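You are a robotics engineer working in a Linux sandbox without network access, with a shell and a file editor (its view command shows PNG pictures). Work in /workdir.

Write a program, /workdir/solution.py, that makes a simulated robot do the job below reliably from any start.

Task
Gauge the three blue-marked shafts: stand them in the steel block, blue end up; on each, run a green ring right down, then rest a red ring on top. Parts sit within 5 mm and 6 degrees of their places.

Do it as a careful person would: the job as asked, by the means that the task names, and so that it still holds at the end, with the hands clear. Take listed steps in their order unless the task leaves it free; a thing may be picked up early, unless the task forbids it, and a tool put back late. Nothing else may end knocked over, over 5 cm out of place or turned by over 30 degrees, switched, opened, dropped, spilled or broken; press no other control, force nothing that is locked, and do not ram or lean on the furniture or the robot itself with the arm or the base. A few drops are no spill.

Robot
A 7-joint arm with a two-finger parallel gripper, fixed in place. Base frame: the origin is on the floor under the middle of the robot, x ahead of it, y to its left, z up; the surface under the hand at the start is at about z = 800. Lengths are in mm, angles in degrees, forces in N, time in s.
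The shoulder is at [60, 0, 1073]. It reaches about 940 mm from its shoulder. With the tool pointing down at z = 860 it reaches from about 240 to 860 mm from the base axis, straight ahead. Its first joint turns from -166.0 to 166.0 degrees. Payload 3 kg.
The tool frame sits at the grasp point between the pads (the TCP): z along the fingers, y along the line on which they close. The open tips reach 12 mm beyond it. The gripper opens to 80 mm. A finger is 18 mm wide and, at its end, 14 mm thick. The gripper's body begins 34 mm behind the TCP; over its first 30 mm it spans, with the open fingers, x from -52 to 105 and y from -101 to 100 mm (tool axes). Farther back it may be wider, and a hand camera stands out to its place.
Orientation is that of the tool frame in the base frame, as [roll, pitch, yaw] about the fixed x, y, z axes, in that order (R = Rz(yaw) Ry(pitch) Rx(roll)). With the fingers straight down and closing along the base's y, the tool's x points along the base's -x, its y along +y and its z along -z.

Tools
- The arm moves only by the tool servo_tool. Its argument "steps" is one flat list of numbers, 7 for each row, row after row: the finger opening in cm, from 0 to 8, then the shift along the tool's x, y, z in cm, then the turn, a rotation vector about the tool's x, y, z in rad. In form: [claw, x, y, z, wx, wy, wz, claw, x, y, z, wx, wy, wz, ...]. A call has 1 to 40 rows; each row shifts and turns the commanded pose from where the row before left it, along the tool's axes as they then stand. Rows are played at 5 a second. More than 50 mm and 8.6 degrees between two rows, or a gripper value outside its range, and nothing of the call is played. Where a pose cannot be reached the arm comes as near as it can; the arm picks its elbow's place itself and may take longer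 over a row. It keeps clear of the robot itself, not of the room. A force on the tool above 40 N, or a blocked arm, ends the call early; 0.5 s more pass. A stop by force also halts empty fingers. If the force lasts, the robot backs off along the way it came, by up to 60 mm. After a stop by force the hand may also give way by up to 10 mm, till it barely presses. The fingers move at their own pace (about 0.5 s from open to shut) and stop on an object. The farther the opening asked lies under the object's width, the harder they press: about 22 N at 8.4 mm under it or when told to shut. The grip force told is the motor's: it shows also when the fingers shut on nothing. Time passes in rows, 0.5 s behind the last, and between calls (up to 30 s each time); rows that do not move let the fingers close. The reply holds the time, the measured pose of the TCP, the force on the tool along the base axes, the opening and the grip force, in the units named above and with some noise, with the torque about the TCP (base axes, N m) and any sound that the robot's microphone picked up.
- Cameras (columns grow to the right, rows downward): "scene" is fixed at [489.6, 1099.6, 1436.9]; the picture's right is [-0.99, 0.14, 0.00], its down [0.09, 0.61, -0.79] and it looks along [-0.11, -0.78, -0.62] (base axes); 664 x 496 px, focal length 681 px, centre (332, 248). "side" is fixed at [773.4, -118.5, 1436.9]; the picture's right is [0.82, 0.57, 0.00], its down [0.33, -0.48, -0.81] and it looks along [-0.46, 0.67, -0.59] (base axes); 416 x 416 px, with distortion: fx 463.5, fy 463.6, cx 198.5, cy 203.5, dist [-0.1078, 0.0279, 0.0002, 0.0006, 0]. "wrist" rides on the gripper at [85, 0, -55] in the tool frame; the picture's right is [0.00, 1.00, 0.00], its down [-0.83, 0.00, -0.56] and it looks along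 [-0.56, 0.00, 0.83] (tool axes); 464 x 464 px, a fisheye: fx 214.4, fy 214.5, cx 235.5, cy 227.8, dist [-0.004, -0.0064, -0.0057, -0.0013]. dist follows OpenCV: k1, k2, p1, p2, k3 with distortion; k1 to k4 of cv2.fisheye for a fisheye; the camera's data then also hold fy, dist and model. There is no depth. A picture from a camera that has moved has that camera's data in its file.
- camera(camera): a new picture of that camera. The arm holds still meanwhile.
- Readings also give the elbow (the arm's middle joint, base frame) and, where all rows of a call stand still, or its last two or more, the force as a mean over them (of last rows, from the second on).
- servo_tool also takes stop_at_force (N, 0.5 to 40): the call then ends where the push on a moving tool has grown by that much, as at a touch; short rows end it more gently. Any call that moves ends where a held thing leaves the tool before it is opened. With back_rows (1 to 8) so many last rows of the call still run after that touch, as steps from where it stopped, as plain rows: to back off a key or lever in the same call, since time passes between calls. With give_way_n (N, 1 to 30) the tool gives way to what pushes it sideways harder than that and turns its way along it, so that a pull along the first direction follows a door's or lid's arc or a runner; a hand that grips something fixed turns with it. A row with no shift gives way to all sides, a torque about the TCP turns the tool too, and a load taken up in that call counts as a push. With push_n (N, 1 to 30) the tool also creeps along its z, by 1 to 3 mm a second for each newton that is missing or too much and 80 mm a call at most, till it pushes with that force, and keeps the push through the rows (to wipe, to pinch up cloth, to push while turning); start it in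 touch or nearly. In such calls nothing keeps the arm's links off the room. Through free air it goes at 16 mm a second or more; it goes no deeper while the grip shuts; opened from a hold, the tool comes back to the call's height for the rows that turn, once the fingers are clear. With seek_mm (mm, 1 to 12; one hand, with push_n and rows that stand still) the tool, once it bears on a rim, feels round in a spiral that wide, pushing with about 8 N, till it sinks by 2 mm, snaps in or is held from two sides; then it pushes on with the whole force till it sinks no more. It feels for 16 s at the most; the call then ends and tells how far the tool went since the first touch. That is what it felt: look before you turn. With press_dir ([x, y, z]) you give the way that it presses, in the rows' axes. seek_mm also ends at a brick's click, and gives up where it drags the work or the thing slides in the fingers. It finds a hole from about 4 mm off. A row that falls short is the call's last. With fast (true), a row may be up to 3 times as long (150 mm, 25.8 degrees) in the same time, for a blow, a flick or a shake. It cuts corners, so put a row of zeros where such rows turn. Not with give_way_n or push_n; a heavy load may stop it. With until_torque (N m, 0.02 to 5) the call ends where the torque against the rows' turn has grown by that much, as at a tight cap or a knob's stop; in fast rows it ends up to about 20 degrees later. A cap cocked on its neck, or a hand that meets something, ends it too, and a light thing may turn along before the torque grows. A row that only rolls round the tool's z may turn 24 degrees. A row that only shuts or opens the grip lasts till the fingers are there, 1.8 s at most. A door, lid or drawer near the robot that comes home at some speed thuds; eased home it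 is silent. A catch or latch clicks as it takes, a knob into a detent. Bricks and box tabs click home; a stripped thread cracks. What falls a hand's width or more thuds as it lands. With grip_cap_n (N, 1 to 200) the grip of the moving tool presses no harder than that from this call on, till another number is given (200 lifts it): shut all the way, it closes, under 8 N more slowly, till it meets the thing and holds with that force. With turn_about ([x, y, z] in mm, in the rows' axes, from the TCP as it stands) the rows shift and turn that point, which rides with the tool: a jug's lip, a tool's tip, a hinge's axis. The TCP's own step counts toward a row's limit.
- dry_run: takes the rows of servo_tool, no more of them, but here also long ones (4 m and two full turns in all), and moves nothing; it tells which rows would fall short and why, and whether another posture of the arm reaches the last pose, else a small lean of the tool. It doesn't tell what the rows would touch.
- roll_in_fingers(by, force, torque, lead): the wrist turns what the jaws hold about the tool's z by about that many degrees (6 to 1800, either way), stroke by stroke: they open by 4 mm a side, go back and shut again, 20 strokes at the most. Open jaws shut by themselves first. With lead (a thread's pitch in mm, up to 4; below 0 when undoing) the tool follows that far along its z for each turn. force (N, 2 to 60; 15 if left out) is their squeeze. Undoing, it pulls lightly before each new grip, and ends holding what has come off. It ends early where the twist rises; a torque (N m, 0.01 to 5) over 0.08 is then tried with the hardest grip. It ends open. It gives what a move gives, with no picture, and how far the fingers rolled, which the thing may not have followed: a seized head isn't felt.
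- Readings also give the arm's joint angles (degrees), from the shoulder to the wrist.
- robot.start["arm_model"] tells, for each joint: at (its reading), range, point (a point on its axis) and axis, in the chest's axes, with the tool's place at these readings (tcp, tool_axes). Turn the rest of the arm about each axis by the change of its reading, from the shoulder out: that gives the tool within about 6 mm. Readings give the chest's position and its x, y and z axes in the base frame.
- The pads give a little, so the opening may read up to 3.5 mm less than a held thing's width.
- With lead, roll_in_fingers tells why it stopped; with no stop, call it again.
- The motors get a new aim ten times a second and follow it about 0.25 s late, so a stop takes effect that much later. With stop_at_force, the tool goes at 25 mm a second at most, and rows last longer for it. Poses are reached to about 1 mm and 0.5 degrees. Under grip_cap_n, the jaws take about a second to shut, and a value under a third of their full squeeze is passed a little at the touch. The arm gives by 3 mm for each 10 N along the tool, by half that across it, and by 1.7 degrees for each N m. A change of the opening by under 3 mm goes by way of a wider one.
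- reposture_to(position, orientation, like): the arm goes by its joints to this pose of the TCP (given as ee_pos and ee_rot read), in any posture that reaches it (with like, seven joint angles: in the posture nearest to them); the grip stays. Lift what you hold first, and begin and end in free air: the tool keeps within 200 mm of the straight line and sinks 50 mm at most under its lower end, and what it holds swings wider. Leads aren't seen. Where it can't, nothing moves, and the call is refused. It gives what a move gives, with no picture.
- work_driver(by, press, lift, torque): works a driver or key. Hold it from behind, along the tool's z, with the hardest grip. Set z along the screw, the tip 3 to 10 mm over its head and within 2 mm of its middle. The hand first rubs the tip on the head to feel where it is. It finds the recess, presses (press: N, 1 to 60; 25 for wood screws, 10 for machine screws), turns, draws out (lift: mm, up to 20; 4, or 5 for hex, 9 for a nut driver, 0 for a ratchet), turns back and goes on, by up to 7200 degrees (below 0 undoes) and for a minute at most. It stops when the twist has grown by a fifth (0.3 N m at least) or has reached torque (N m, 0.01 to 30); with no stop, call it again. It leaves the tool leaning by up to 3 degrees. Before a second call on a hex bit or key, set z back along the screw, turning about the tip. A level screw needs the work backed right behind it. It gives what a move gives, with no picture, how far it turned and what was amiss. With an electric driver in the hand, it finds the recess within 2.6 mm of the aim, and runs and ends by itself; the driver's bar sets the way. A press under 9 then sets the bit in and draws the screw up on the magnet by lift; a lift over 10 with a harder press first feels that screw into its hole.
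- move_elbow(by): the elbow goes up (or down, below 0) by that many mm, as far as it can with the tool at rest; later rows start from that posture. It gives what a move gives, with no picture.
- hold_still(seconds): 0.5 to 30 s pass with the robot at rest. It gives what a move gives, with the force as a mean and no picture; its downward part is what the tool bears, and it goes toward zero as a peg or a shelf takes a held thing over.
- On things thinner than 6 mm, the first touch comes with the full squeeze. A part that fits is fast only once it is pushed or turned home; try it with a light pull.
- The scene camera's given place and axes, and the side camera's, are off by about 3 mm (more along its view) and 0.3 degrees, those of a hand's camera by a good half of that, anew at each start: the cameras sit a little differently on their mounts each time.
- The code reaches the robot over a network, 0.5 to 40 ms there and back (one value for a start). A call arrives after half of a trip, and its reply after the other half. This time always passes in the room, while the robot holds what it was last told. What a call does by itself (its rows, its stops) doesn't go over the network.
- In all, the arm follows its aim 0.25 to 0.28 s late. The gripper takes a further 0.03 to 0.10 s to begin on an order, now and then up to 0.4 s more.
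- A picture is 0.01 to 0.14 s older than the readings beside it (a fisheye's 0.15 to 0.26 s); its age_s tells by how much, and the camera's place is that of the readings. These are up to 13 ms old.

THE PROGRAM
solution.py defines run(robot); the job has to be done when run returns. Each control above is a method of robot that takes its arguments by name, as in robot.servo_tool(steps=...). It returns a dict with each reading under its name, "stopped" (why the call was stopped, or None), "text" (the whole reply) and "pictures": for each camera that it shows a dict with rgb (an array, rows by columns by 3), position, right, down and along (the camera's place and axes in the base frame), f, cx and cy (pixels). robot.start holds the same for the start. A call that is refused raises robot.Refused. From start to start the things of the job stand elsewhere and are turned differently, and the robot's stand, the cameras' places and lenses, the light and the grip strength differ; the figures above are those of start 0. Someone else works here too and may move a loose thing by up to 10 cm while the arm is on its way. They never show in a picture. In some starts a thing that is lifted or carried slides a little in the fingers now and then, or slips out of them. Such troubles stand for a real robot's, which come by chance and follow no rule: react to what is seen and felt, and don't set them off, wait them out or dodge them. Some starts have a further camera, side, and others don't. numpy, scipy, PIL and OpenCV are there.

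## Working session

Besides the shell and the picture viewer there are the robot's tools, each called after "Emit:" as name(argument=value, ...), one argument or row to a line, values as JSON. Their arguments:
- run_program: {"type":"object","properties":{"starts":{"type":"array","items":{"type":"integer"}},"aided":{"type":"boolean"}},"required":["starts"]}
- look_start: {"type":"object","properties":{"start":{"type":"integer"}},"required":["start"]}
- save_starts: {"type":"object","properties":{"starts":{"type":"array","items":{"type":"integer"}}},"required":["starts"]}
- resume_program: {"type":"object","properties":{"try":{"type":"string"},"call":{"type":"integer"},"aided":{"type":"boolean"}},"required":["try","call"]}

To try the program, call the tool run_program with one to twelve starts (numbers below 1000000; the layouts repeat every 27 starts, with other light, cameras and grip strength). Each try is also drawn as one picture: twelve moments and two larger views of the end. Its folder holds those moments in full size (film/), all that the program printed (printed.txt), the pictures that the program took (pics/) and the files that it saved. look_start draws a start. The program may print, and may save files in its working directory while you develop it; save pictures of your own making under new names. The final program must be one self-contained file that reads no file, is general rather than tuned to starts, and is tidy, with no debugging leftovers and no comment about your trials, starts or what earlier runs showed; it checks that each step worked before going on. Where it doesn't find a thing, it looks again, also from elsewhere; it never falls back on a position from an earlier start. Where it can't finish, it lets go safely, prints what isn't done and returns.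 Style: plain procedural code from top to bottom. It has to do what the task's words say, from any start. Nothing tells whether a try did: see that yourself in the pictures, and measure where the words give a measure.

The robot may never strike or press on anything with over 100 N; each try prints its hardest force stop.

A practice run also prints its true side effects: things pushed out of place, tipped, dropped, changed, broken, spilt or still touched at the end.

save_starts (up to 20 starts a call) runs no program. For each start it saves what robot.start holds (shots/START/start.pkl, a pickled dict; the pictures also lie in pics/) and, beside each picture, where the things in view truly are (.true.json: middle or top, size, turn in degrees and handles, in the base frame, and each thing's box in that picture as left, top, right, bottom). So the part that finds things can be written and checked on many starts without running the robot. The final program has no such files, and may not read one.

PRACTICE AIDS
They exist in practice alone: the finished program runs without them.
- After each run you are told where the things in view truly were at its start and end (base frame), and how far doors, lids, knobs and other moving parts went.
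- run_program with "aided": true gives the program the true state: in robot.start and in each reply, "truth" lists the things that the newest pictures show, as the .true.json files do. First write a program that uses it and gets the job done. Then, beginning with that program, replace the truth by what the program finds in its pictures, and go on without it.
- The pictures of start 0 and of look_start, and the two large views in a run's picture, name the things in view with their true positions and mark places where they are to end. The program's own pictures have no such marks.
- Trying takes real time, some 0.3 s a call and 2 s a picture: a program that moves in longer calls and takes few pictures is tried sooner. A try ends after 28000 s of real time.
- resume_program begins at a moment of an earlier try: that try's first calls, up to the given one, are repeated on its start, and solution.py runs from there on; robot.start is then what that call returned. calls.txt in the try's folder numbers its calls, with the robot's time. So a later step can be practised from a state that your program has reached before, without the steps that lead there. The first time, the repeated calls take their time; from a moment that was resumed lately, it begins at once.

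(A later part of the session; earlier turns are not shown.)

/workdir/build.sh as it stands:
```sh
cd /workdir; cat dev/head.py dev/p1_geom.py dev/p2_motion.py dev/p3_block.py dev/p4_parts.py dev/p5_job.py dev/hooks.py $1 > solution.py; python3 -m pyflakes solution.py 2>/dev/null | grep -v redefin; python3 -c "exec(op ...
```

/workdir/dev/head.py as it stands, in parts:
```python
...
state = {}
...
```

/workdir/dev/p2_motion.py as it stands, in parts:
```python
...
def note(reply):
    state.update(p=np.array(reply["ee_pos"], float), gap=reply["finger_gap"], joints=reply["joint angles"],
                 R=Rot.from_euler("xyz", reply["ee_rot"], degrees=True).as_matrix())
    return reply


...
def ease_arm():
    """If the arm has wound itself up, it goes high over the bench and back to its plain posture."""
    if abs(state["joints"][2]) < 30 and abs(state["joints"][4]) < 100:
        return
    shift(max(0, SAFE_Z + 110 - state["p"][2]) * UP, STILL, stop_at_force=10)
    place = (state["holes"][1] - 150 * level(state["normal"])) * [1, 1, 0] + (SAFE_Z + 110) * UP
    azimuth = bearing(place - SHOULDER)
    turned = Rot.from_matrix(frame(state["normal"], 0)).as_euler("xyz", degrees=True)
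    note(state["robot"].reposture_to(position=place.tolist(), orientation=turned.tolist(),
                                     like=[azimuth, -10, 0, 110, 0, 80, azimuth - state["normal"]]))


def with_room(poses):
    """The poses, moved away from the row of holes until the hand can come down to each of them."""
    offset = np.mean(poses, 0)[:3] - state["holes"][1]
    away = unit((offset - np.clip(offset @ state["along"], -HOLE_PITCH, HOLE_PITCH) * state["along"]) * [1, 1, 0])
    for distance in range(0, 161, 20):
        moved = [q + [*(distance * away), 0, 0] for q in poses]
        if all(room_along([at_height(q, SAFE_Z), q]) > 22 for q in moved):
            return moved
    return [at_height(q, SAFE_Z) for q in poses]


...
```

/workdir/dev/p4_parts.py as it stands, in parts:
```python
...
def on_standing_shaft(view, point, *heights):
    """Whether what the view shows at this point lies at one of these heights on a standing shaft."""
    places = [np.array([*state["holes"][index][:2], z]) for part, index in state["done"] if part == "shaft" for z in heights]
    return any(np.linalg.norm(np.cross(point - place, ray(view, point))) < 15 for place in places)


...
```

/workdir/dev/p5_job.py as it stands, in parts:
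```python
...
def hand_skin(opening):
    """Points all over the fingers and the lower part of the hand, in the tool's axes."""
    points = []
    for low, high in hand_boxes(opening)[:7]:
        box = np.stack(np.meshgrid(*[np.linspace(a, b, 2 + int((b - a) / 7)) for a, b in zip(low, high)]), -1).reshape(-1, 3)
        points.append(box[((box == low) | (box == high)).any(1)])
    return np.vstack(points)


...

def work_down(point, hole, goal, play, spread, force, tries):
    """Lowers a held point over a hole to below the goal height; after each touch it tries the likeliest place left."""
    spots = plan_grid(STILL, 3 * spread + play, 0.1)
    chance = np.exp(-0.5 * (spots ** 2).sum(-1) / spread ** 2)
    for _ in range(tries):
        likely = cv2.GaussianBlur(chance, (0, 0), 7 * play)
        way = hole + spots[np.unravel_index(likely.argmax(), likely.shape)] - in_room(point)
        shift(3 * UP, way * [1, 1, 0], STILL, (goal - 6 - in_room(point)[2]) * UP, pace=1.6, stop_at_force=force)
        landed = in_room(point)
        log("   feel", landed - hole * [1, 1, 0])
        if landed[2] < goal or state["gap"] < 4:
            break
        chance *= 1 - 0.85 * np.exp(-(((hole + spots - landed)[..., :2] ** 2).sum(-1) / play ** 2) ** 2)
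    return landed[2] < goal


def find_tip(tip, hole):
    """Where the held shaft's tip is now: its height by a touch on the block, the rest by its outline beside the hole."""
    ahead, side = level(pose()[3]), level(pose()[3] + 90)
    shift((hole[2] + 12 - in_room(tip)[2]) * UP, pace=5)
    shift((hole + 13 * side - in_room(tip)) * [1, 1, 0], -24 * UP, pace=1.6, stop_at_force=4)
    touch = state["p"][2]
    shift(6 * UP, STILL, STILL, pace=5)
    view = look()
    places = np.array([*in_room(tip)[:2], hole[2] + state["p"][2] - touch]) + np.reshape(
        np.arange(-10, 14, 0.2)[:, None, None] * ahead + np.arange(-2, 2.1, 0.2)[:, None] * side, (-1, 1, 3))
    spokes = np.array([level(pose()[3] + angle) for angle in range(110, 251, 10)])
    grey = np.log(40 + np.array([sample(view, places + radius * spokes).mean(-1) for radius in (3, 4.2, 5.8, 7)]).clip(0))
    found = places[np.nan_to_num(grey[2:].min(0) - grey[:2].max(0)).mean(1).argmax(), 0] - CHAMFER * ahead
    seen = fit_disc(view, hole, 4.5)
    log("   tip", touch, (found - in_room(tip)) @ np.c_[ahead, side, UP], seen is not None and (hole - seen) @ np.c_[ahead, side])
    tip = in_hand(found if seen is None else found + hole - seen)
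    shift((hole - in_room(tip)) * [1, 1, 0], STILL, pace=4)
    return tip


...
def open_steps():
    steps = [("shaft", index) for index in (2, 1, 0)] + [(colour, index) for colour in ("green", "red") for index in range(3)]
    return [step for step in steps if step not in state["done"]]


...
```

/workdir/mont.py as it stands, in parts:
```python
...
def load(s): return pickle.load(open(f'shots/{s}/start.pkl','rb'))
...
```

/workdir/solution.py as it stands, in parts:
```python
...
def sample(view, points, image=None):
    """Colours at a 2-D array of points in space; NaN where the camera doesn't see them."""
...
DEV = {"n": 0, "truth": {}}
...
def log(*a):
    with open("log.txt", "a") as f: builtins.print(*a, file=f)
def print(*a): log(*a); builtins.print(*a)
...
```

Emit:
run_program(
  starts=[13507,13534,13524,13525,13526,13527,13535,13550],
)

```text
start 13507: the program ran to its end; ended at 680 s after 290 calls; force stops 0; side effects: none; picture: runs/038_start13507/film.png
truly, at the start (base frame, mm): blue-marked shaft middle [404.0, 246.0, 821.0], turned -45.0 degrees; blue-marked shaft middle [434.0, 273.0, 821.0], turned -45.0 degrees; blue-marked shaft middle [464.0, 299.0, 821.0], turned -45.0 degrees; green ring gauge middle [352.0, 429.0, 805.0], turned 116.0 degrees; green ring gauge middle [301.0, 498.0, 805.0], turned -39.0 degrees; green ring gauge middle [221.0, 521.0, 805.0], turned 9.0 degrees; red ring gauge middle [627.0, 133.0, 805.0], turned -133.0 degrees; red ring gauge middle [574.0, 320.0, 805.0], turned 33.0 degrees; red ring gauge middle [616.0, 362.0, 805.0], turned -20.0 degrees; gauge block middle [479.0, 437.0, 819.0], turned -45.0 degrees; long shaft rest middle [434.0, 273.0, 811.0], turned -45.0 degrees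; reject crate middle [537.0, 622.0, 837.0], turned -45.0 degrees; notched comb middle [249.0, 635.0, 811.0], turned -45.0 degrees; notched comb middle [215.0, 662.0, 811.0], turned -45.0 degrees; idle roller middle [729.0, 362.0, 850.0], turned to 0.0 degrees (shut 0.0, open 360.0); power key of the roller stand middle [709.0, 341.0, 821.0], slid to -0.0 (shut 0.0, open 2.0)
truly, at the end (base frame, mm): blue-marked shaft middle [519.0, 398.0, 933.0], turned 47.0 degrees; blue-marked shaft middle [480.0, 437.0, 933.0], turned -103.0 degrees; blue-marked shaft middle [440.0, 477.0, 933.0], turned 175.0 degrees; green ring gauge middle [519.0, 398.0, 843.0], turned 155.0 degrees; green ring gauge middle [479.0, 437.0, 843.0], turned -60.0 degrees; green ring gauge middle [440.0, 477.0, 843.0], turned -39.0 degrees; red ring gauge middle [439.0, 477.0, 1050.0], turned -87.0 degrees; red ring gauge middle [519.0, 397.0, 1051.0], turned 68.0 degrees; red ring gauge middle [479.0, 437.0, 1050.0], turned -30.0 degrees; gauge block middle [479.0, 437.0, 819.0], turned -45.0 degrees; long shaft rest middle [435.0, 273.0, 811.0], turned -45.0 degrees; reject crate middle [537.0, 622.0, 837.0], turned -45.0 degrees; idle roller middle [729.0, 362.0, 850.0], turned to 0.0 degrees (shut 0.0, open 360.0); power key of the roller stand middle [709.0, 341.0, 821.0], slid to -0.0 (shut 0.0, open 2.0); notched comb middle [249.0, 635.0, 811.0], turned -45.0 degrees; driven roller middle [748.0, 381.0, 850.0], turned to 0.0 degrees (shut 0.0, open 360.0)
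truly, parts that move: idle roller turns from 0 (shut) to 360 (open) degrees: 0 at the start, 0 to 0 on the way, 0 at the end; power key of the roller stand slides from 0 (shut) to 2 (open) mm: -0 at the start, -0 to -0 on the way, -0 at the end; right bench drawer slides from 0 (shut) to 340 (open) mm: 0 at the start, 0 to 0 on the way, 0 at the end; driven roller turns from 0 (shut) to 360 (open) degrees: 0 at the start, 0 to 0 on the way, 0 at the end; digital scale tare button slides from 0 (shut) to 2 (open) mm: -0 at the start, -0 to -0 on the way, -0 at the end

start 13534: the program ran to its end; ended at 690 s after 289 calls; force stops 0; side effects: none; picture: runs/038_start13534/film.png
truly, at the start (base frame, mm): blue-marked shaft middle [404.0, 246.0, 821.0], turned -45.0 degrees; blue-marked shaft middle [434.0, 273.0, 821.0], turned -45.0 degrees; blue-marked shaft middle [464.0, 299.0, 821.0], turned -45.0 degrees; green ring gauge middle [351.0, 430.0, 805.0], turned 116.0 degrees; green ring gauge middle [301.0, 498.0, 805.0], turned -39.0 degrees; green ring gauge middle [221.0, 521.0, 805.0], turned 9.0 degrees; red ring gauge middle [627.0, 133.0, 805.0], turned -133.0 degrees; red ring gauge middle [574.0, 320.0, 805.0], turned 33.0 degrees; red ring gauge middle [616.0, 362.0, 805.0], turned -20.0 degrees; long shaft rest middle [434.0, 273.0, 811.0], turned -45.0 degrees; gauge block middle [479.0, 437.0, 819.0], turned -45.0 degrees
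truly, at the end (base frame, mm): blue-marked shaft middle [519.0, 398.0, 933.0], turned -7.0 degrees; blue-marked shaft middle [479.0, 437.0, 933.0], turned -53.0 degrees; blue-marked shaft middle [440.0, 477.0, 933.0], turned -45.0 degrees; green ring gauge middle [519.0, 398.0, 843.0], turned 155.0 degrees; green ring gauge middle [479.0, 437.0, 843.0], turned -60.0 degrees; green ring gauge middle [440.0, 477.0, 843.0], turned -36.0 degrees; red ring gauge middle [479.0, 438.0, 1050.0], turned -74.0 degrees; red ring gauge middle [519.0, 398.0, 1050.0], turned 73.0 degrees; red ring gauge middle [439.0, 477.0, 1050.0], turned -46.0 degrees; gauge block middle [479.0, 437.0, 819.0], turned -45.0 degrees; long shaft rest middle [435.0, 273.0, 811.0], turned -45.0 degrees; reject crate middle [537.0, 622.0, 837.0], turned -45.0 degrees; idle roller middle [729.0, 362.0, 850.0], turned to 0.0 degrees (shut 0.0, open 360.0); power key of the roller stand middle [708.0, 341.0, 821.0], slid to -0.0 (shut 0.0, open 2.0); notched comb middle [249.0, 635.0, 811.0], turned -45.0 degrees; driven roller middle [748.0, 381.0, 850.0], turned to 0.0 degrees (shut 0.0, open 360.0)
truly, parts that move: idle roller turns from 0 (shut) to 360 (open) degrees: 0 at the start, 0 to 0 on the way, 0 at the end; power key of the roller stand slides from 0 (shut) to 2 (open) mm: -0 at the start, -0 to -0 on the way, -0 at the end; driven roller turns from 0 (shut) to 360 (open) degrees: 0 at the start, 0 to 0 on the way, 0 at the end; right bench drawer slides from 0 (shut) to 340 (open) mm: 0 at the start, 0 to 0 on the way, 0 at the end

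start 13524: the program ran to its end; ended at 568 s after 246 calls; force stops 0; side effects: none; picture: runs/038_start13524/film.png
truly, at the start (base frame, mm): blue-marked shaft middle [487.0, 466.0, 821.0], turned -46.0 degrees; blue-marked shaft middle [517.0, 493.0, 821.0], turned -46.0 degrees; blue-marked shaft middle [548.0, 519.0, 821.0], turned -46.0 degrees; green ring gauge middle [422.0, 670.0, 805.0], turned -125.0 degrees; green ring gauge middle [337.0, 676.0, 805.0], turned 64.0 degrees; green ring gauge middle [352.0, 592.0, 805.0], turned -89.0 degrees; red ring gauge middle [762.0, 361.0, 805.0], turned -151.0 degrees; red ring gauge middle [719.0, 511.0, 805.0], turned 20.0 degrees; red ring gauge middle [573.0, 384.0, 805.0], turned 169.0 degrees; long shaft rest middle [517.0, 493.0, 811.0], turned -46.0 degrees; gauge block middle [585.0, 614.0, 819.0], turned -45.0 degrees
truly, at the end (base frame, mm): blue-marked shaft middle [625.0, 574.0, 933.0], turned -23.0 degrees; blue-marked shaft middle [585.0, 614.0, 933.0], turned -172.0 degrees; blue-marked shaft middle [546.0, 654.0, 933.0], turned 139.0 degrees; green ring gauge middle [625.0, 574.0, 843.0], turned -85.0 degrees; green ring gauge middle [546.0, 653.0, 843.0], turned 25.0 degrees; green ring gauge middle [585.0, 614.0, 843.0], turned -102.0 degrees; red ring gauge middle [545.0, 653.0, 1050.0], turned -140.0 degrees; red ring gauge middle [585.0, 614.0, 1050.0], turned -117.0 degrees; red ring gauge middle [625.0, 574.0, 1051.0], turned 130.0 degrees; long shaft rest middle [518.0, 493.0, 811.0], turned -46.0 degrees; gauge block middle [585.0, 614.0, 819.0], turned -45.0 degrees; reject crate middle [643.0, 799.0, 837.0], turned -45.0 degrees; idle roller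 middle [835.0, 538.0, 850.0], turned to 0.0 degrees (shut 0.0, open 360.0); power key of the roller stand middle [815.0, 518.0, 821.0], slid to -0.0 (shut 0.0, open 2.0); notched comb middle [355.0, 812.0, 811.0], turned -45.0 degrees; driven roller middle [855.0, 558.0, 850.0], turned to 0.0 degrees (shut 0.0, open 360.0)
truly, parts that move: power key of the roller stand slides from 0 (shut) to 2 (open) mm: -0 at the start, -0 to -0 on the way, -0 at the end; right bench drawer slides from 0 (shut) to 340 (open) mm: 0 at the start, 0 to 0 on the way, 0 at the end; idle roller turns from 0 (shut) to 360 (open) degrees: 0 at the start, 0 to 0 on the way, 0 at the end; driven roller turns from 0 (shut) to 360 (open) degrees: 0 at the start, 0 to 0 on the way, 0 at the end

start 13525: the program ran to its end; ended at 659 s after 279 calls; force stops 0; side effects: none; picture: runs/038_start13525/film.png
truly, at the start (base frame, mm): blue-marked shaft middle [378.0, 461.0, 821.0], turned -52.0 degrees; blue-marked shaft middle [410.0, 483.0, 821.0], turned -52.0 degrees; blue-marked shaft middle [443.0, 506.0, 821.0], turned -52.0 degrees; green ring gauge middle [453.0, 595.0, 805.0], turned 43.0 degrees; green ring gauge middle [392.0, 685.0, 805.0], turned -34.0 degrees; green ring gauge middle [341.0, 657.0, 805.0], turned 32.0 degrees; red ring gauge middle [311.0, 562.0, 805.0], turned -3.0 degrees; red ring gauge middle [710.0, 395.0, 805.0], turned -108.0 degrees; red ring gauge middle [651.0, 426.0, 805.0], turned 138.0 degrees; long shaft rest middle [410.0, 483.0, 811.0], turned -52.0 degrees; gauge block middle [550.0, 508.0, 819.0], turned -45.0 degrees; stiff lot tag middle [166.0, 675.0, 834.0], turned -45.0 degrees
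truly, at the end (base frame, mm): blue-marked shaft middle [589.0, 468.0, 933.0], turned -132.0 degrees; blue-marked shaft middle [550.0, 508.0, 933.0], turned -122.0 degrees; blue-marked shaft middle [510.0, 548.0, 933.0], turned 128.0 degrees; green ring gauge middle [589.0, 468.0, 843.0], turned 125.0 degrees; green ring gauge middle [550.0, 508.0, 843.0], turned -30.0 degrees; green ring gauge middle [510.0, 548.0, 843.0], turned -65.0 degrees; red ring gauge middle [510.0, 548.0, 1050.0], turned -78.0 degrees; red ring gauge middle [590.0, 469.0, 1051.0], turned -78.0 degrees; red ring gauge middle [550.0, 508.0, 1051.0], turned 89.0 degrees; long shaft rest middle [410.0, 483.0, 811.0], turned -52.0 degrees; gauge block middle [550.0, 508.0, 819.0], turned -45.0 degrees; reject crate middle [608.0, 693.0, 837.0], turned -45.0 degrees; idle roller middle [800.0, 433.0, 850.0], turned to 0.0 degrees (shut 0.0, open 360.0); power key of the roller stand middle [779.0, 412.0, 821.0], slid to -0.0 (shut 0.0, open 2.0); notched comb middle [319.0, 706.0, 811.0], turned -45.0 degrees; driven roller middle [819.0, 452.0, 850.0], turned to 0.0 degrees (shut 0.0, open 360.0)
truly, parts that move: idle roller turns from 0 (shut) to 360 (open) degrees: 0 at the start, 0 to 0 on the way, 0 at the end; power key of the roller stand slides from 0 (shut) to 2 (open) mm: -0 at the start, -0 to -0 on the way, -0 at the end; driven roller turns from 0 (shut) to 360 (open) degrees: 0 at the start, 0 to 0 on the way, 0 at the end; digital scale tare button slides from 0 (shut) to 2 (open) mm: -0 at the start, -0 to -0 on the way, -0 at the end

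start 13526: the program ran to its end; ended at 645 s after 275 calls; force stops 0; side effects: none; picture: runs/038_start13526/film.png
truly, at the start (base frame, mm): blue-marked shaft middle [318.0, 361.0, 821.0], turned -57.0 degrees; blue-marked shaft middle [352.0, 381.0, 821.0], turned -57.0 degrees; blue-marked shaft middle [387.0, 401.0, 821.0], turned -57.0 degrees; green ring gauge middle [257.0, 548.0, 805.0], turned -138.0 degrees; green ring gauge middle [120.0, 527.0, 805.0], turned 9.0 degrees; green ring gauge middle [296.0, 637.0, 805.0], turned -96.0 degrees; red ring gauge middle [510.0, 226.0, 805.0], turned -46.0 degrees; red ring gauge middle [357.0, 607.0, 805.0], turned 85.0 degrees; red ring gauge middle [532.0, 358.0, 805.0], turned -3.0 degrees; long shaft rest middle [352.0, 381.0, 811.0], turned -57.0 degrees; stiff lot tag middle [60.0, 640.0, 834.0], turned -45.0 degrees; tag stand middle [60.0, 640.0, 810.0], turned -45.0 degrees; gauge block middle [444.0, 472.0, 819.0], turned -45.0 degrees; notched comb middle [214.0, 670.0, 811.0], turned -45.0 degrees; notched comb middle [180.0, 697.0, 811.0], turned -45.0 degrees
truly, at the end (base frame, mm): blue-marked shaft middle [484.0, 433.0, 933.0], turned 88.0 degrees; blue-marked shaft middle [444.0, 473.0, 933.0], turned 58.0 degrees; blue-marked shaft middle [404.0, 512.0, 933.0], turned -30.0 degrees; green ring gauge middle [484.0, 433.0, 843.0], turned -117.0 degrees; green ring gauge middle [405.0, 512.0, 843.0], turned -65.0 degrees; green ring gauge middle [444.0, 473.0, 843.0], turned -90.0 degrees; red ring gauge middle [444.0, 473.0, 1050.0], turned -25.0 degrees; red ring gauge middle [405.0, 512.0, 1050.0], turned 71.0 degrees; red ring gauge middle [484.0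, 434.0, 1050.0], turned 28.0 degrees; long shaft rest middle [353.0, 382.0, 811.0], turned -57.0 degrees; gauge block middle [444.0, 472.0, 819.0], turned -45.0 degrees; reject crate middle [502.0, 658.0, 837.0], turned -45.0 degrees; idle roller middle [694.0, 397.0, 850.0], turned to 0.0 degrees (shut 0.0, open 360.0); power key of the roller stand middle [673.0, 376.0, 821.0], slid to -0.0 (shut 0.0, open 2.0); notched comb middle [214.0, 670.0, 811.0], turned -45.0 degrees; driven roller middle [713.0, 416.0, 850.0], turned to 0.0 degrees (shut 0.0, open 360.0)
truly, parts that move: idle roller turns from 0 (shut) to 360 (open) degrees: 0 at the start, 0 to 0 on the way, 0 at the end; power key of the roller stand slides from 0 (shut) to 2 (open) mm: -0 at the start, -0 to -0 on the way, -0 at the end; right bench drawer slides from 0 (shut) to 340 (open) mm: 0 at the start, 0 to 0 on the way, 0 at the end; driven roller turns from 0 (shut) to 360 (open) degrees: 0 at the start, 0 to 0 on the way, 0 at the end

start 13527: the program ran to its end; ended at 621 s after 267 calls; force stops 0; side effects: none; picture: runs/038_start13527/film.png
truly, at the start (base frame, mm): blue-marked shaft middle [418.0, 423.0, 821.0], turned -44.0 degrees; blue-marked shaft middle [447.0, 450.0, 821.0], turned -44.0 degrees; blue-marked shaft middle [476.0, 477.0, 821.0], turned -44.0 degrees; green ring gauge middle [332.0, 653.0, 805.0], turned -57.0 degrees; green ring gauge middle [284.0, 602.0, 805.0], turned 149.0 degrees; green ring gauge middle [219.0, 552.0, 805.0], turned 151.0 degrees; red ring gauge middle [580.0, 396.0, 805.0], turned -116.0 degrees; red ring gauge middle [392.0, 564.0, 805.0], turned -89.0 degrees; red ring gauge middle [671.0, 439.0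, 805.0], turned 130.0 degrees; long shaft rest middle [447.0, 450.0, 811.0], turned -44.0 degrees; gauge block middle [515.0, 543.0, 819.0], turned -45.0 degrees
truly, at the end (base frame, mm): blue-marked shaft middle [554.0, 504.0, 933.0], turned 162.0 degrees; blue-marked shaft middle [515.0, 543.0, 933.0], turned -19.0 degrees; blue-marked shaft middle [475.0, 583.0, 933.0], turned -21.0 degrees; green ring gauge middle [554.0, 503.0, 843.0], turned -48.0 degrees; green ring gauge middle [515.0, 543.0, 843.0], turned 120.0 degrees; green ring gauge middle [475.0, 583.0, 843.0], turned 85.0 degrees; red ring gauge middle [475.0, 583.0, 1050.0], turned -100.0 degrees; red ring gauge middle [554.0, 503.0, 1050.0], turned -10.0 degrees; red ring gauge middle [515.0, 542.0, 1050.0], turned 117.0 degrees; long shaft rest middle [449.0, 452.0, 811.0], turned -44.0 degrees; gauge block middle [515.0, 543.0, 819.0], turned -45.0 degrees; reject crate middle [573.0, 728.0, 837.0], turned -45.0 degrees; idle roller middle [765.0, 468.0, 850.0], turned to 0.0 degrees (shut 0.0, open 360.0); power key of the roller stand middle [744.0, 447.0, 821.0], slid to -0.0 (shut 0.0, open 2.0); notched comb middle [284.0, 741.0, 811.0], turned -45.0 degrees; driven roller middle [784.0, 487.0, 850.0], turned to 0.0 degrees (shut 0.0, open 360.0)
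truly, parts that move: idle roller turns from 0 (shut) to 360 (open) degrees: 0 at the start, 0 to 0 on the way, 0 at the end; power key of the roller stand slides from 0 (shut) to 2 (open) mm: -0 at the start, -0 to -0 on the way, -0 at the end; driven roller turns from 0 (shut) to 360 (open) degrees: 0 at the start, 0 to 0 on the way, 0 at the end; right bench drawer slides from 0 (shut) to 340 (open) mm: 0 at the start, 0 to 0 on the way, 0 at the end

start 13535: the program ran to its end; ended at 574 s after 244 calls; force stops 0; side effects: none; picture: runs/038_start13535/film.png
truly, at the start (base frame, mm): blue-marked shaft middle [473.0, 326.0, 821.0], turned -46.0 degrees; blue-marked shaft middle [503.0, 353.0, 821.0], turned -46.0 degrees; blue-marked shaft middle [533.0, 379.0, 821.0], turned -46.0 degrees; green ring gauge middle [416.0, 561.0, 805.0], turned -8.0 degrees; green ring gauge middle [481.0, 590.0, 805.0], turned 47.0 degrees; green ring gauge middle [460.0, 524.0, 805.0], turned -47.0 degrees; red ring gauge middle [723.0, 192.0, 805.0], turned 10.0 degrees; red ring gauge middle [642.0, 259.0, 805.0], turned -33.0 degrees; red ring gauge middle [732.0, 398.0, 805.0], turned 160.0 degrees; long shaft rest middle [503.0, 353.0, 811.0], turned -46.0 degrees; gauge block middle [585.0, 472.0, 819.0], turned -45.0 degrees; stiff lot tag middle [202.0, 640.0, 834.0], turned -45.0 degrees; notched comb middle [355.0, 670.0, 811.0], turned -45.0 degrees; tag stand middle [202.0, 640.0, 810.0], turned -45.0 degrees
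truly, at the end (base frame, mm): blue-marked shaft middle [625.0, 433.0, 933.0], turned -91.0 degrees; blue-marked shaft middle [585.0, 472.0, 933.0], turned 119.0 degrees; blue-marked shaft middle [546.0, 512.0, 933.0], turned 52.0 degrees; green ring gauge middle [546.0, 512.0, 843.0], turned -59.0 degrees; green ring gauge middle [586.0, 472.0, 843.0], turned 79.0 degrees; green ring gauge middle [625.0, 433.0, 843.0], turned 34.0 degrees; red ring gauge middle [546.0, 512.0, 1051.0], turned 21.0 degrees; red ring gauge middle [626.0, 433.0, 1050.0], turned 12.0 degrees; red ring gauge middle [585.0, 472.0, 1051.0], turned -179.0 degrees; long shaft rest middle [504.0, 354.0, 811.0], turned -46.0 degrees; gauge block middle [585.0, 472.0, 819.0], turned -45.0 degrees; reject crate middle [643.0, 658.0, 837.0], turned -45.0 degrees; idle roller middle [835.0, 397.0, 850.0], turned to 0.0 degrees (shut 0.0, open 360.0); power key of the roller stand middle [815.0, 376.0, 821.0], slid to -0.0 (shut 0.0, open 2.0); notched comb middle [355.0, 670.0, 811.0], turned -45.0 degrees; driven roller middle [855.0, 416.0, 850.0], turned to 0.0 degrees (shut 0.0, open 360.0)
truly, parts that move: idle roller turns from 0 (shut) to 360 (open) degrees: 0 at the start, 0 to 0 on the way, 0 at the end; power key of the roller stand slides from 0 (shut) to 2 (open) mm: -0 at the start, -0 to -0 on the way, -0 at the end; driven roller turns from 0 (shut) to 360 (open) degrees: 0 at the start, 0 to 0 on the way, 0 at the end; right bench drawer slides from 0 (shut) to 340 (open) mm: 0 at the start, 0 to 0 on the way, 0 at the end

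start 13550: the program ran to its end; ended at 576 s after 248 calls; force stops 0; side effects: none; picture: runs/038_start13550/film.png
truly, at the start (base frame, mm): blue-marked shaft middle [393.0, 355.0, 821.0], turned -41.0 degrees; blue-marked shaft middle [421.0, 384.0, 821.0], turned -41.0 degrees; blue-marked shaft middle [449.0, 413.0, 821.0], turned -41.0 degrees; green ring gauge middle [289.0, 526.0, 805.0], turned 41.0 degrees; green ring gauge middle [358.0, 483.0, 805.0], turned 132.0 degrees; green ring gauge middle [365.0, 611.0, 805.0], turned -57.0 degrees; red ring gauge middle [618.0, 340.0, 805.0], turned -5.0 degrees; red ring gauge middle [641.0, 231.0, 805.0], turned 168.0 degrees; red ring gauge middle [666.0, 302.0, 805.0], turned -149.0 degrees; stiff lot tag middle [131.0, 640.0, 834.0], turned -45.0 degrees; tag stand middle [131.0, 640.0, 810.0], turned -45.0 degrees; notched comb middle [284.0, 670.0, 811.0], turned -45.0 degrees; notched comb middle [250.0, 697.0, 811.0], turned -45.0 degrees; long shaft rest middle [421.0, 384.0, 811.0], turned -41.0 degrees; notched comb middle [223.0, 731.0, 811.0], turned -45.0 degrees; notched comb middle [190.0, 758.0, 811.0], turned -45.0 degrees
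truly, at the end (base frame, mm): blue-marked shaft middle [554.0, 433.0, 933.0], turned -133.0 degrees; blue-marked shaft middle [515.0, 472.0, 933.0], turned -94.0 degrees; blue-marked shaft middle [475.0, 512.0, 933.0], turned 170.0 degrees; green ring gauge middle [475.0, 512.0, 843.0], turned -5.0 degrees; green ring gauge middle [554.0, 433.0, 843.0], turned -117.0 degrees; green ring gauge middle [515.0, 472.0, 843.0], turned -60.0 degrees; red ring gauge middle [514.0, 473.0, 1050.0], turned 26.0 degrees; red ring gauge middle [475.0, 513.0, 1050.0], turned 174.0 degrees; red ring gauge middle [555.0, 433.0, 1050.0], turned -110.0 degrees; long shaft rest middle [422.0, 385.0, 811.0], turned -41.0 degrees; gauge block middle [515.0, 472.0, 819.0], turned -45.0 degrees; reject crate middle [573.0, 658.0, 837.0], turned -45.0 degrees; idle roller middle [765.0, 397.0, 850.0], turned to 0.0 degrees (shut 0.0, open 360.0); power key of the roller stand middle [744.0, 376.0, 821.0], slid to -0.0 (shut 0.0, open 2.0); notched comb middle [284.0, 670.0, 811.0], turned -45.0 degrees; driven roller middle [784.0, 416.0, 850.0], turned to 0.0 degrees (shut 0.0, open 360.0)
truly, parts that move: idle roller turns from 0 (shut) to 360 (open) degrees: 0 at the start, 0 to 0 on the way, 0 at the end; power key of the roller stand slides from 0 (shut) to 2 (open) mm: -0 at the start, -0 to -0 on the way, -0 at the end; driven roller turns from 0 (shut) to 360 (open) degrees: 0 at the start, 0 to 0 on the way, 0 at the end; right bench drawer slides from 0 (shut) to 340 (open) mm: 0 at the start, 0 to 0 on the way, 0 at the end
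```

```bash
cd /workdir; python3 dev/odd.py '038*'; grep -h "   near" runs/038_start13507/log.txt runs/038_start13534/log.txt | cut -c1-150; cat runs/038*/printed.txt
```

```text
038_start13507 s2:1 s1T:4 s0:1 g0:1 g1:2 g2:4 r0:1 r1:4 r2:1 | ease 3 aside 2 costs [0, 16, 0, 0, 0, 0, 0, 0] let [36, 75, 35]
      t453 c184 follow<run_down<place_ring<gauge_shafts [475.2 434.4 918. 45. 49.1] gap 30.8 [52, 23, -5, 140, 0, -32, 3] 'row 25 (row 25: joint 6 at its end (1 is at the shoulder); short by 6.0 mm and 0.0 degrees')
      t457 c187 follow<rise<place_ring<gauge_shafts [433.3 392.2 978.2 45.2 36.9] gap 41.9 [73, 1, -20, 148, 27, -7, -21] "row 10 (row 10: the arm can't take that pose from this posture; short by 10.0 mm and 4.0 d")
038_start13524 s2:2 s1:1 s0:2 g0:3 g1:2 g2:1 r0:1 r1:1 r2:1 | ease 1 aside 1 costs [8, 1, 0, 0, 1, 0, 0] let [31, 33, 30]
038_start13525 s2:3 s1:2 s0T:4 g0:1 g1:2 g2:3 r0:1 r1:1 r2:1 | ease 1 aside 2 costs [31, 1, 3, 0, 0, 0, 0, 0] let [33, 33, 35]
038_start13526 s2:2 s1:2 s0:2 g0:2 g1:1 g2:1 r0:1 r1:1 r2:1 | ease 3 aside 2 costs [3, 0, 0, 0, 0, 0, 0, 0] let [36, 32, 34]
038_start13527 s2:1 s1:1 s0:1 g0:3 g1:1 g2:1 r0:1 r1:1 r2:1 | ease 1 aside 2 costs [3, 0, 0, 0, 0, 0, 0, 0] let [34, 34, 35]
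        inspect missing set() extra set() set() {('green', 2): np.float64(1064.1823810071435)}
038_start13534 s2:3 s1T:7 s0:1 g0:3 g1:2 g2:1 r0:1 r1:1 r2:1 | ease 4 aside 2 costs [0, 18, 0, 0, 0, 0, 0, 0] let [36, 79, 34]
      t477 c193 follow<run_down<place_ring<gauge_shafts [475.5 432.3 921.7 45. 49.6] gap 30.8 [52, 22, -7, 141, -1, -33, 4] 'row 24 (row 24: joint 6 at its end (1 is at the shoulder); short by 7.0 mm and 0.0 degrees
038_start13535 s2:1 s1:2 s0:1 g0:1 g1:1 g2:1 r0:1 r1:1 r2:1 | ease 2 aside 1 costs [3, 0, 0, 0, 0, 0, 0] let [35, 33, 34]
038_start13550 s2:2 s1:1 s0:2 g0:1 g1:4 g2:1 r0:1 r1:1 r2:1 | ease 2 aside 1 costs [0, 0, 0, 0, 0, 0, 0] let [34, 38, 36]
      t384 c156 follow<run_down<place_ring<gauge_shafts [510.5 469.2 882. 44.7 50.2] gap 30.9 [51, 33, -5, 129, 0, -33, 3] 'row 30 (row 30: joint 6 at its end (1 is at the shoulder); short by 4.0 mm and 0.0 degrees'
   near [351.09 429.31 805.  ] np.float64(0.6000000000000001) np.float64(0.12)
   near [301.09 497.31 805.  ] np.float64(0.08) np.float64(0.0)
   near [572.09 319.31 805.  ] np.float64(61.26621479714508) np.float64(0.12042585899646499)
   near [614.09 362.31 805.  ] np.float64(91.70919393713118) np.float64(28.397867721048325)
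   near [351.01 429.1  805.  ] np.float64(0.6000000000000001) np.float64(0.12)
   near [302.01 497.1  805.  ] np.float64(0.08) np.float64(0.0)
   near [573.01 319.1  805.  ] np.float64(17.45261413204809) np.float64(0.12)
   near [615.01 361.1  805.  ] np.float64(89.79613412931005) np.float64(18.712759223972064)
```

View /workdir/runs/038_start13507/film.png

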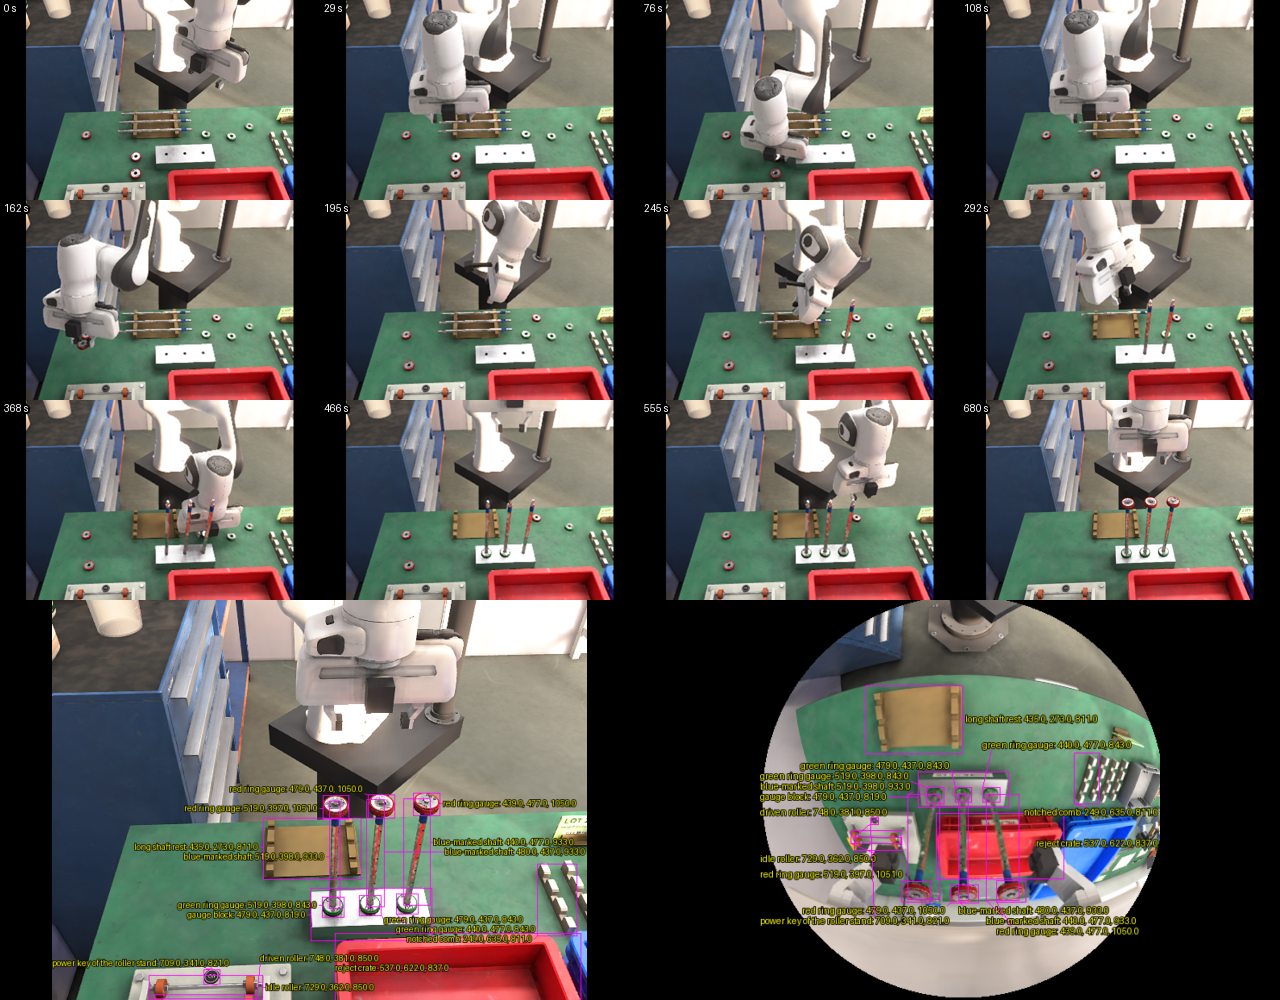

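```bash
cd /workdir; python3 - <<'E'
import pickle,glob
print({(tuple(round(x) for x in S['chest position']), tuple(round(x,2) for r in S['chest axes'] for x in r)) for S in (pickle.load(open(f,'rb')) for f in glob.glob('shots/*/start.pkl'))})
E
grep -il "sound\|thud\|heard" runs/03[5-8]*/log.txt | head; grep -ih "sound\|thud\|heard" runs/03[5-8]*/log.txt | cut -c1-260 | head -5
python3 - <<'E'
s=open('/workdir/dev/p2_motion.py').read()
old=s[s.index('    note(state["robot"].reposture_to('):s.index('def with_room')]
new='''    try:
        note(state["robot"].reposture_to(position=place.tolist(), orientation=turned.tolist(),
                                         like=[azimuth, -10, 0, 110, 0, 80, azimuth - state["normal"]]))
    except state["robot"].Refused as reason:
        print("The arm keeps its posture:", reason)


'''
open('/workdir/dev/p2_motion.py','w').write(s.replace(old,new))
E
cat > final.sh <<'E'
cd /workdir; cat dev/head.py dev/p1_geom.py dev/p2_motion.py dev/p3_block.py dev/p4_parts.py dev/p5_job.py | grep -v '^ *log(' | grep -v '# DEV' | python3 -c "
import sys,re
s=sys.stdin.read()
s=re.sub(r'\n+(# -{20,}[^\n]*)\n+',r'\n\n\n\1\n\n',s)
s=re.sub(r'\n{4,}','\n\n\n',s)
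s=re.sub(r'([^\n])\n\n(def )',lambda m:m.group(0),s)
open('solution.py','w').write(s.rstrip()+'\n')"
python3 -m pyflakes solution.py; python3 -c "exec(open('solution.py').read())"
E
sh final.sh; wc solution.py; python3 - <<'E'
import re,ast
s=open('/workdir/solution.py').read(); t=ast.parse(s)
names=[n.name for n in t.body if isinstance(n,(ast.FunctionDef,ast.ClassDef))]+[x.id for n in t.body if isinstance(n,ast.Assign) for tg in n.targets for x in ast.walk(tg) if isinstance(x,ast.Name)]
print('once:',[n for n in names if len(re.findall(r'\b%s\b'%n,s))<2])
print('long:',[(i+1,len(l)) for i,l in enumerate(s.split('\n')) if len(l)>124])
L=s.split('\n'); print('spacing:',[i+1 for i,l in enumerate(L) if l.startswith('def ') and not (L[i-1]=='' and (L[i-2]=='' or L[i-2].startswith('# ---')))])
print([l for l in L if '#' in l and not l.startswith('# ---')]); print([l.strip() for l in L if 'print(' in l or 'open(' in l or 'truth' in l])
for f in t.body:
    if isinstance(f,ast.FunctionDef):
        st={x.id for x in ast.walk(f) if isinstance(x,ast.Name) and isinstance(x.ctx,ast.Store)}|{a.arg for a in f.args.args}; ld={x.id for x in ast.walk(f) if isinstance(x,ast.Name) and isinstance(x.ctx,ast.Load)}
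        if st-ld-{'_'}: print(f.name,st-ld-{'_'})
        sh=st&set(names)
        if sh: print('shadows',f.name,sh)
E
```

```text
{((0, 0, 1073), (1.0, 0.0, 0.0, 0.0, 1.0, 0.0, 0.0, 0.0, 1.0))}
runs/036_start84/log.txt
runs/036_start86/log.txt
runs/036_start88/log.txt
runs/036_start90/log.txt
runs/036_start92/log.txt
  t155 c65 follow<glide<stand_shaft<gauge_shafts [ 393.3  512.7 1097.1  138.6  -34.3] F [0.5, -0.2, 0.1] gap 17.6 [90, 17, -27, 96, -25, 78, -67]  [('heard', 'thud')]
  t166 c67 follow<glide<stand_shaft<gauge_shafts [ 555.9  414.4 1093.7  107.4   27. ] F [0.2, 0.6, -0.5] gap 17.5 [40, 12, -6, 102, 31, 60, -88]  [('heard', 'thud, thud')]
  t357 c147 follow<glide<stand_shaft<gauge_shafts [ 404.4  243.1 1068.   135.3  -32.2] F [-0.6, -0.2, 0.1] gap 17.3 [66, -21, -18, 142, -42, 67, -64]  [('heard', 'thud')]
  t220 c85 follow<glide<stand_shaft<gauge_shafts [ 467.4  555.9 1095.2  140.9  -34.2] F [0.4, 1.6, -0.3] gap 17.6 [77, 30, -19, 77, -24, 80, -76]  [('heard', 'thud')]
  t262 c112 follow<glide<stand_shaft<gauge_shafts [ 431.4  222.4 1066.2  138.2  -34.1] F [-0.1, 0.5, -0.3] gap 17.5 [37, -20, 4, 144, -38, 58, -74]  [('heard', 'thud')]
 1194  7148 55176 solution.py
once: ['run']
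long: [(487, 125), (901, 125), (1145, 126)]
spacing: []
['MAX_REACH = 700.0                # from the shoulder to the wrist', "CHAMFER = 2.0                    # by which a shaft's end looks shorter from above", "MARK = 99.5                      # from a shaft's middle to the middle of its blue mark", "ON_REST = BENCH + 21             # height of a shaft's axis on the wooden rest", "RING_HALF = 5.0                  # half of a ring's thickness", 'STEP_Z = SHAFT_TOP - 12          # where a standing shaft gets its full thickness', 'TALLEST, OVERHANG = 80.0, 9.0    # allowed for things on the bench that were not measured', 'SHAFT_TILT, RING_TILT = 56.0, 50.0   # tilts at which an upright shaft passes by the hand', 'SAFE_Z = SHAFT_TOP + 37          # the hand passes over standing shafts at this height', 'ROD = 0.07                       # the least contrast of a lying shaft', 'TRIES = 6                        # for each step']
['print("The arm keeps its posture:", reason)', 'print("Setback:", reason)', 'print("While drawing back:", hindrance)', 'return print("The steel block is no longer found.")', 'print("The steel block was not found.")', 'print("Not done:", describe(*step))']
shadows work_down {'play'}
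python3.13: No module named pyflakes
```

```bash
cd /workdir; sed -i 's/python3 -m pyflakes solution.py; //' final.sh; sed -n '487p;901p;1145p' solution.py; python3 - <<'E'
import re
p='/workdir/dev/p5_job.py'; s=open(p).read()
a=s.index('def work_down'); b=s.index('def find_tip')
s=s[:a]+re.sub(r'\bplay\b','slack',s[a:b])+s[b:]
s=s.replace('''                return print("The steel block is no longer found.")
''','''                print("The steel block is no longer found.")
                return
''')
s=s.replace('''    steps = [("shaft", index) for index in (2, 1, 0)] + [(colour, index) for colour in ("green", "red") for index in range(3)]
''','''    steps = [("shaft", index) for index in (2, 1, 0)]
    steps += [(colour, index) for colour in ("green", "red") for index in range(3)]
''')
s=s.replace('''        box = np.stack(np.meshgrid(*[np.linspace(a, b, 2 + int((b - a) / 7)) for a, b in zip(low, high)]), -1).reshape(-1, 3)
''','''        edges = [np.linspace(a, b, 2 + int((b - a) / 7)) for a, b in zip(low, high)]
        box = np.stack(np.meshgrid(*edges), -1).reshape(-1, 3)
''')
open(p,'w').write(s)
p='/workdir/dev/p4_parts.py'; s=open(p).read()
s=s.replace('''    places = [np.array([*state["holes"][index][:2], z]) for part, index in state["done"] if part == "shaft" for z in heights]
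''','''    places = [np.array([*state["holes"][index][:2], z])
              for part, index in state["done"] if part == "shaft" for z in heights]
''')
open(p,'w').write(s)
E
sh final.sh; awk 'length>124' solution.py; grep -n "log(" solution.py | grep -v np.log; sed -n '/^def work_down/,/^def find_tip/p' solution.py; cp solution.py final_v1.py; python3 -c "
import random; random.seed(5)
S=[random.randrange(800,37000)*27+k for k in random.sample(range(27),27)]; print(S,[s%27 for s in S])"
```

```text
    places = [np.array([*state["holes"][index][:2], z]) for part, index in state["done"] if part == "shaft" for z in heights]
        box = np.stack(np.meshgrid(*[np.linspace(a, b, 2 + int((b - a) / 7)) for a, b in zip(low, high)]), -1).reshape(-1, 3)
    steps = [("shaft", index) for index in (2, 1, 0)] + [(colour, index) for colour in ("green", "red") for index in range(3)]
def work_down(point, hole, goal, slack, spread, force, tries):
    """Lowers a held point over a hole to below the goal height; after each touch it tries the likeliest place left."""
    spots = plan_grid(STILL, 3 * spread + slack, 0.1)
    chance = np.exp(-0.5 * (spots ** 2).sum(-1) / spread ** 2)
    for _ in range(tries):
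        likely = cv2.GaussianBlur(chance, (0, 0), 7 * slack)
        way = hole + spots[np.unravel_index(likely.argmax(), likely.shape)] - in_room(point)
        shift(3 * UP, way * [1, 1, 0], STILL, (goal - 6 - in_room(point)[2]) * UP, pace=1.6, stop_at_force=force)
        landed = in_room(point)
        if landed[2] < goal or state["gap"] < 4:
            break
        chance *= 1 - 0.85 * np.exp(-(((hole + spots - landed)[..., :2] ** 2).sum(-1) / slack ** 2) ** 2)
    return landed[2] < goal


def find_tip(tip, hole):
[304012, 148886, 267161, 808715, 245803, 255602, 24748, 30996, 392216, 402874, 315064, 316175, 533514, 576600, 373535, 975729, 383946, 343060, 369972, 699702, 550313, 59764, 660699, 755769, 315256, 279406, 488405] [19, 8, 23, 11, 22, 20, 16, 0, 14, 7, 1, 5, 21, 15, 17, 3, 6, 25, 18, 24, 26, 13, 9, 12, 4, 10, 2]
```

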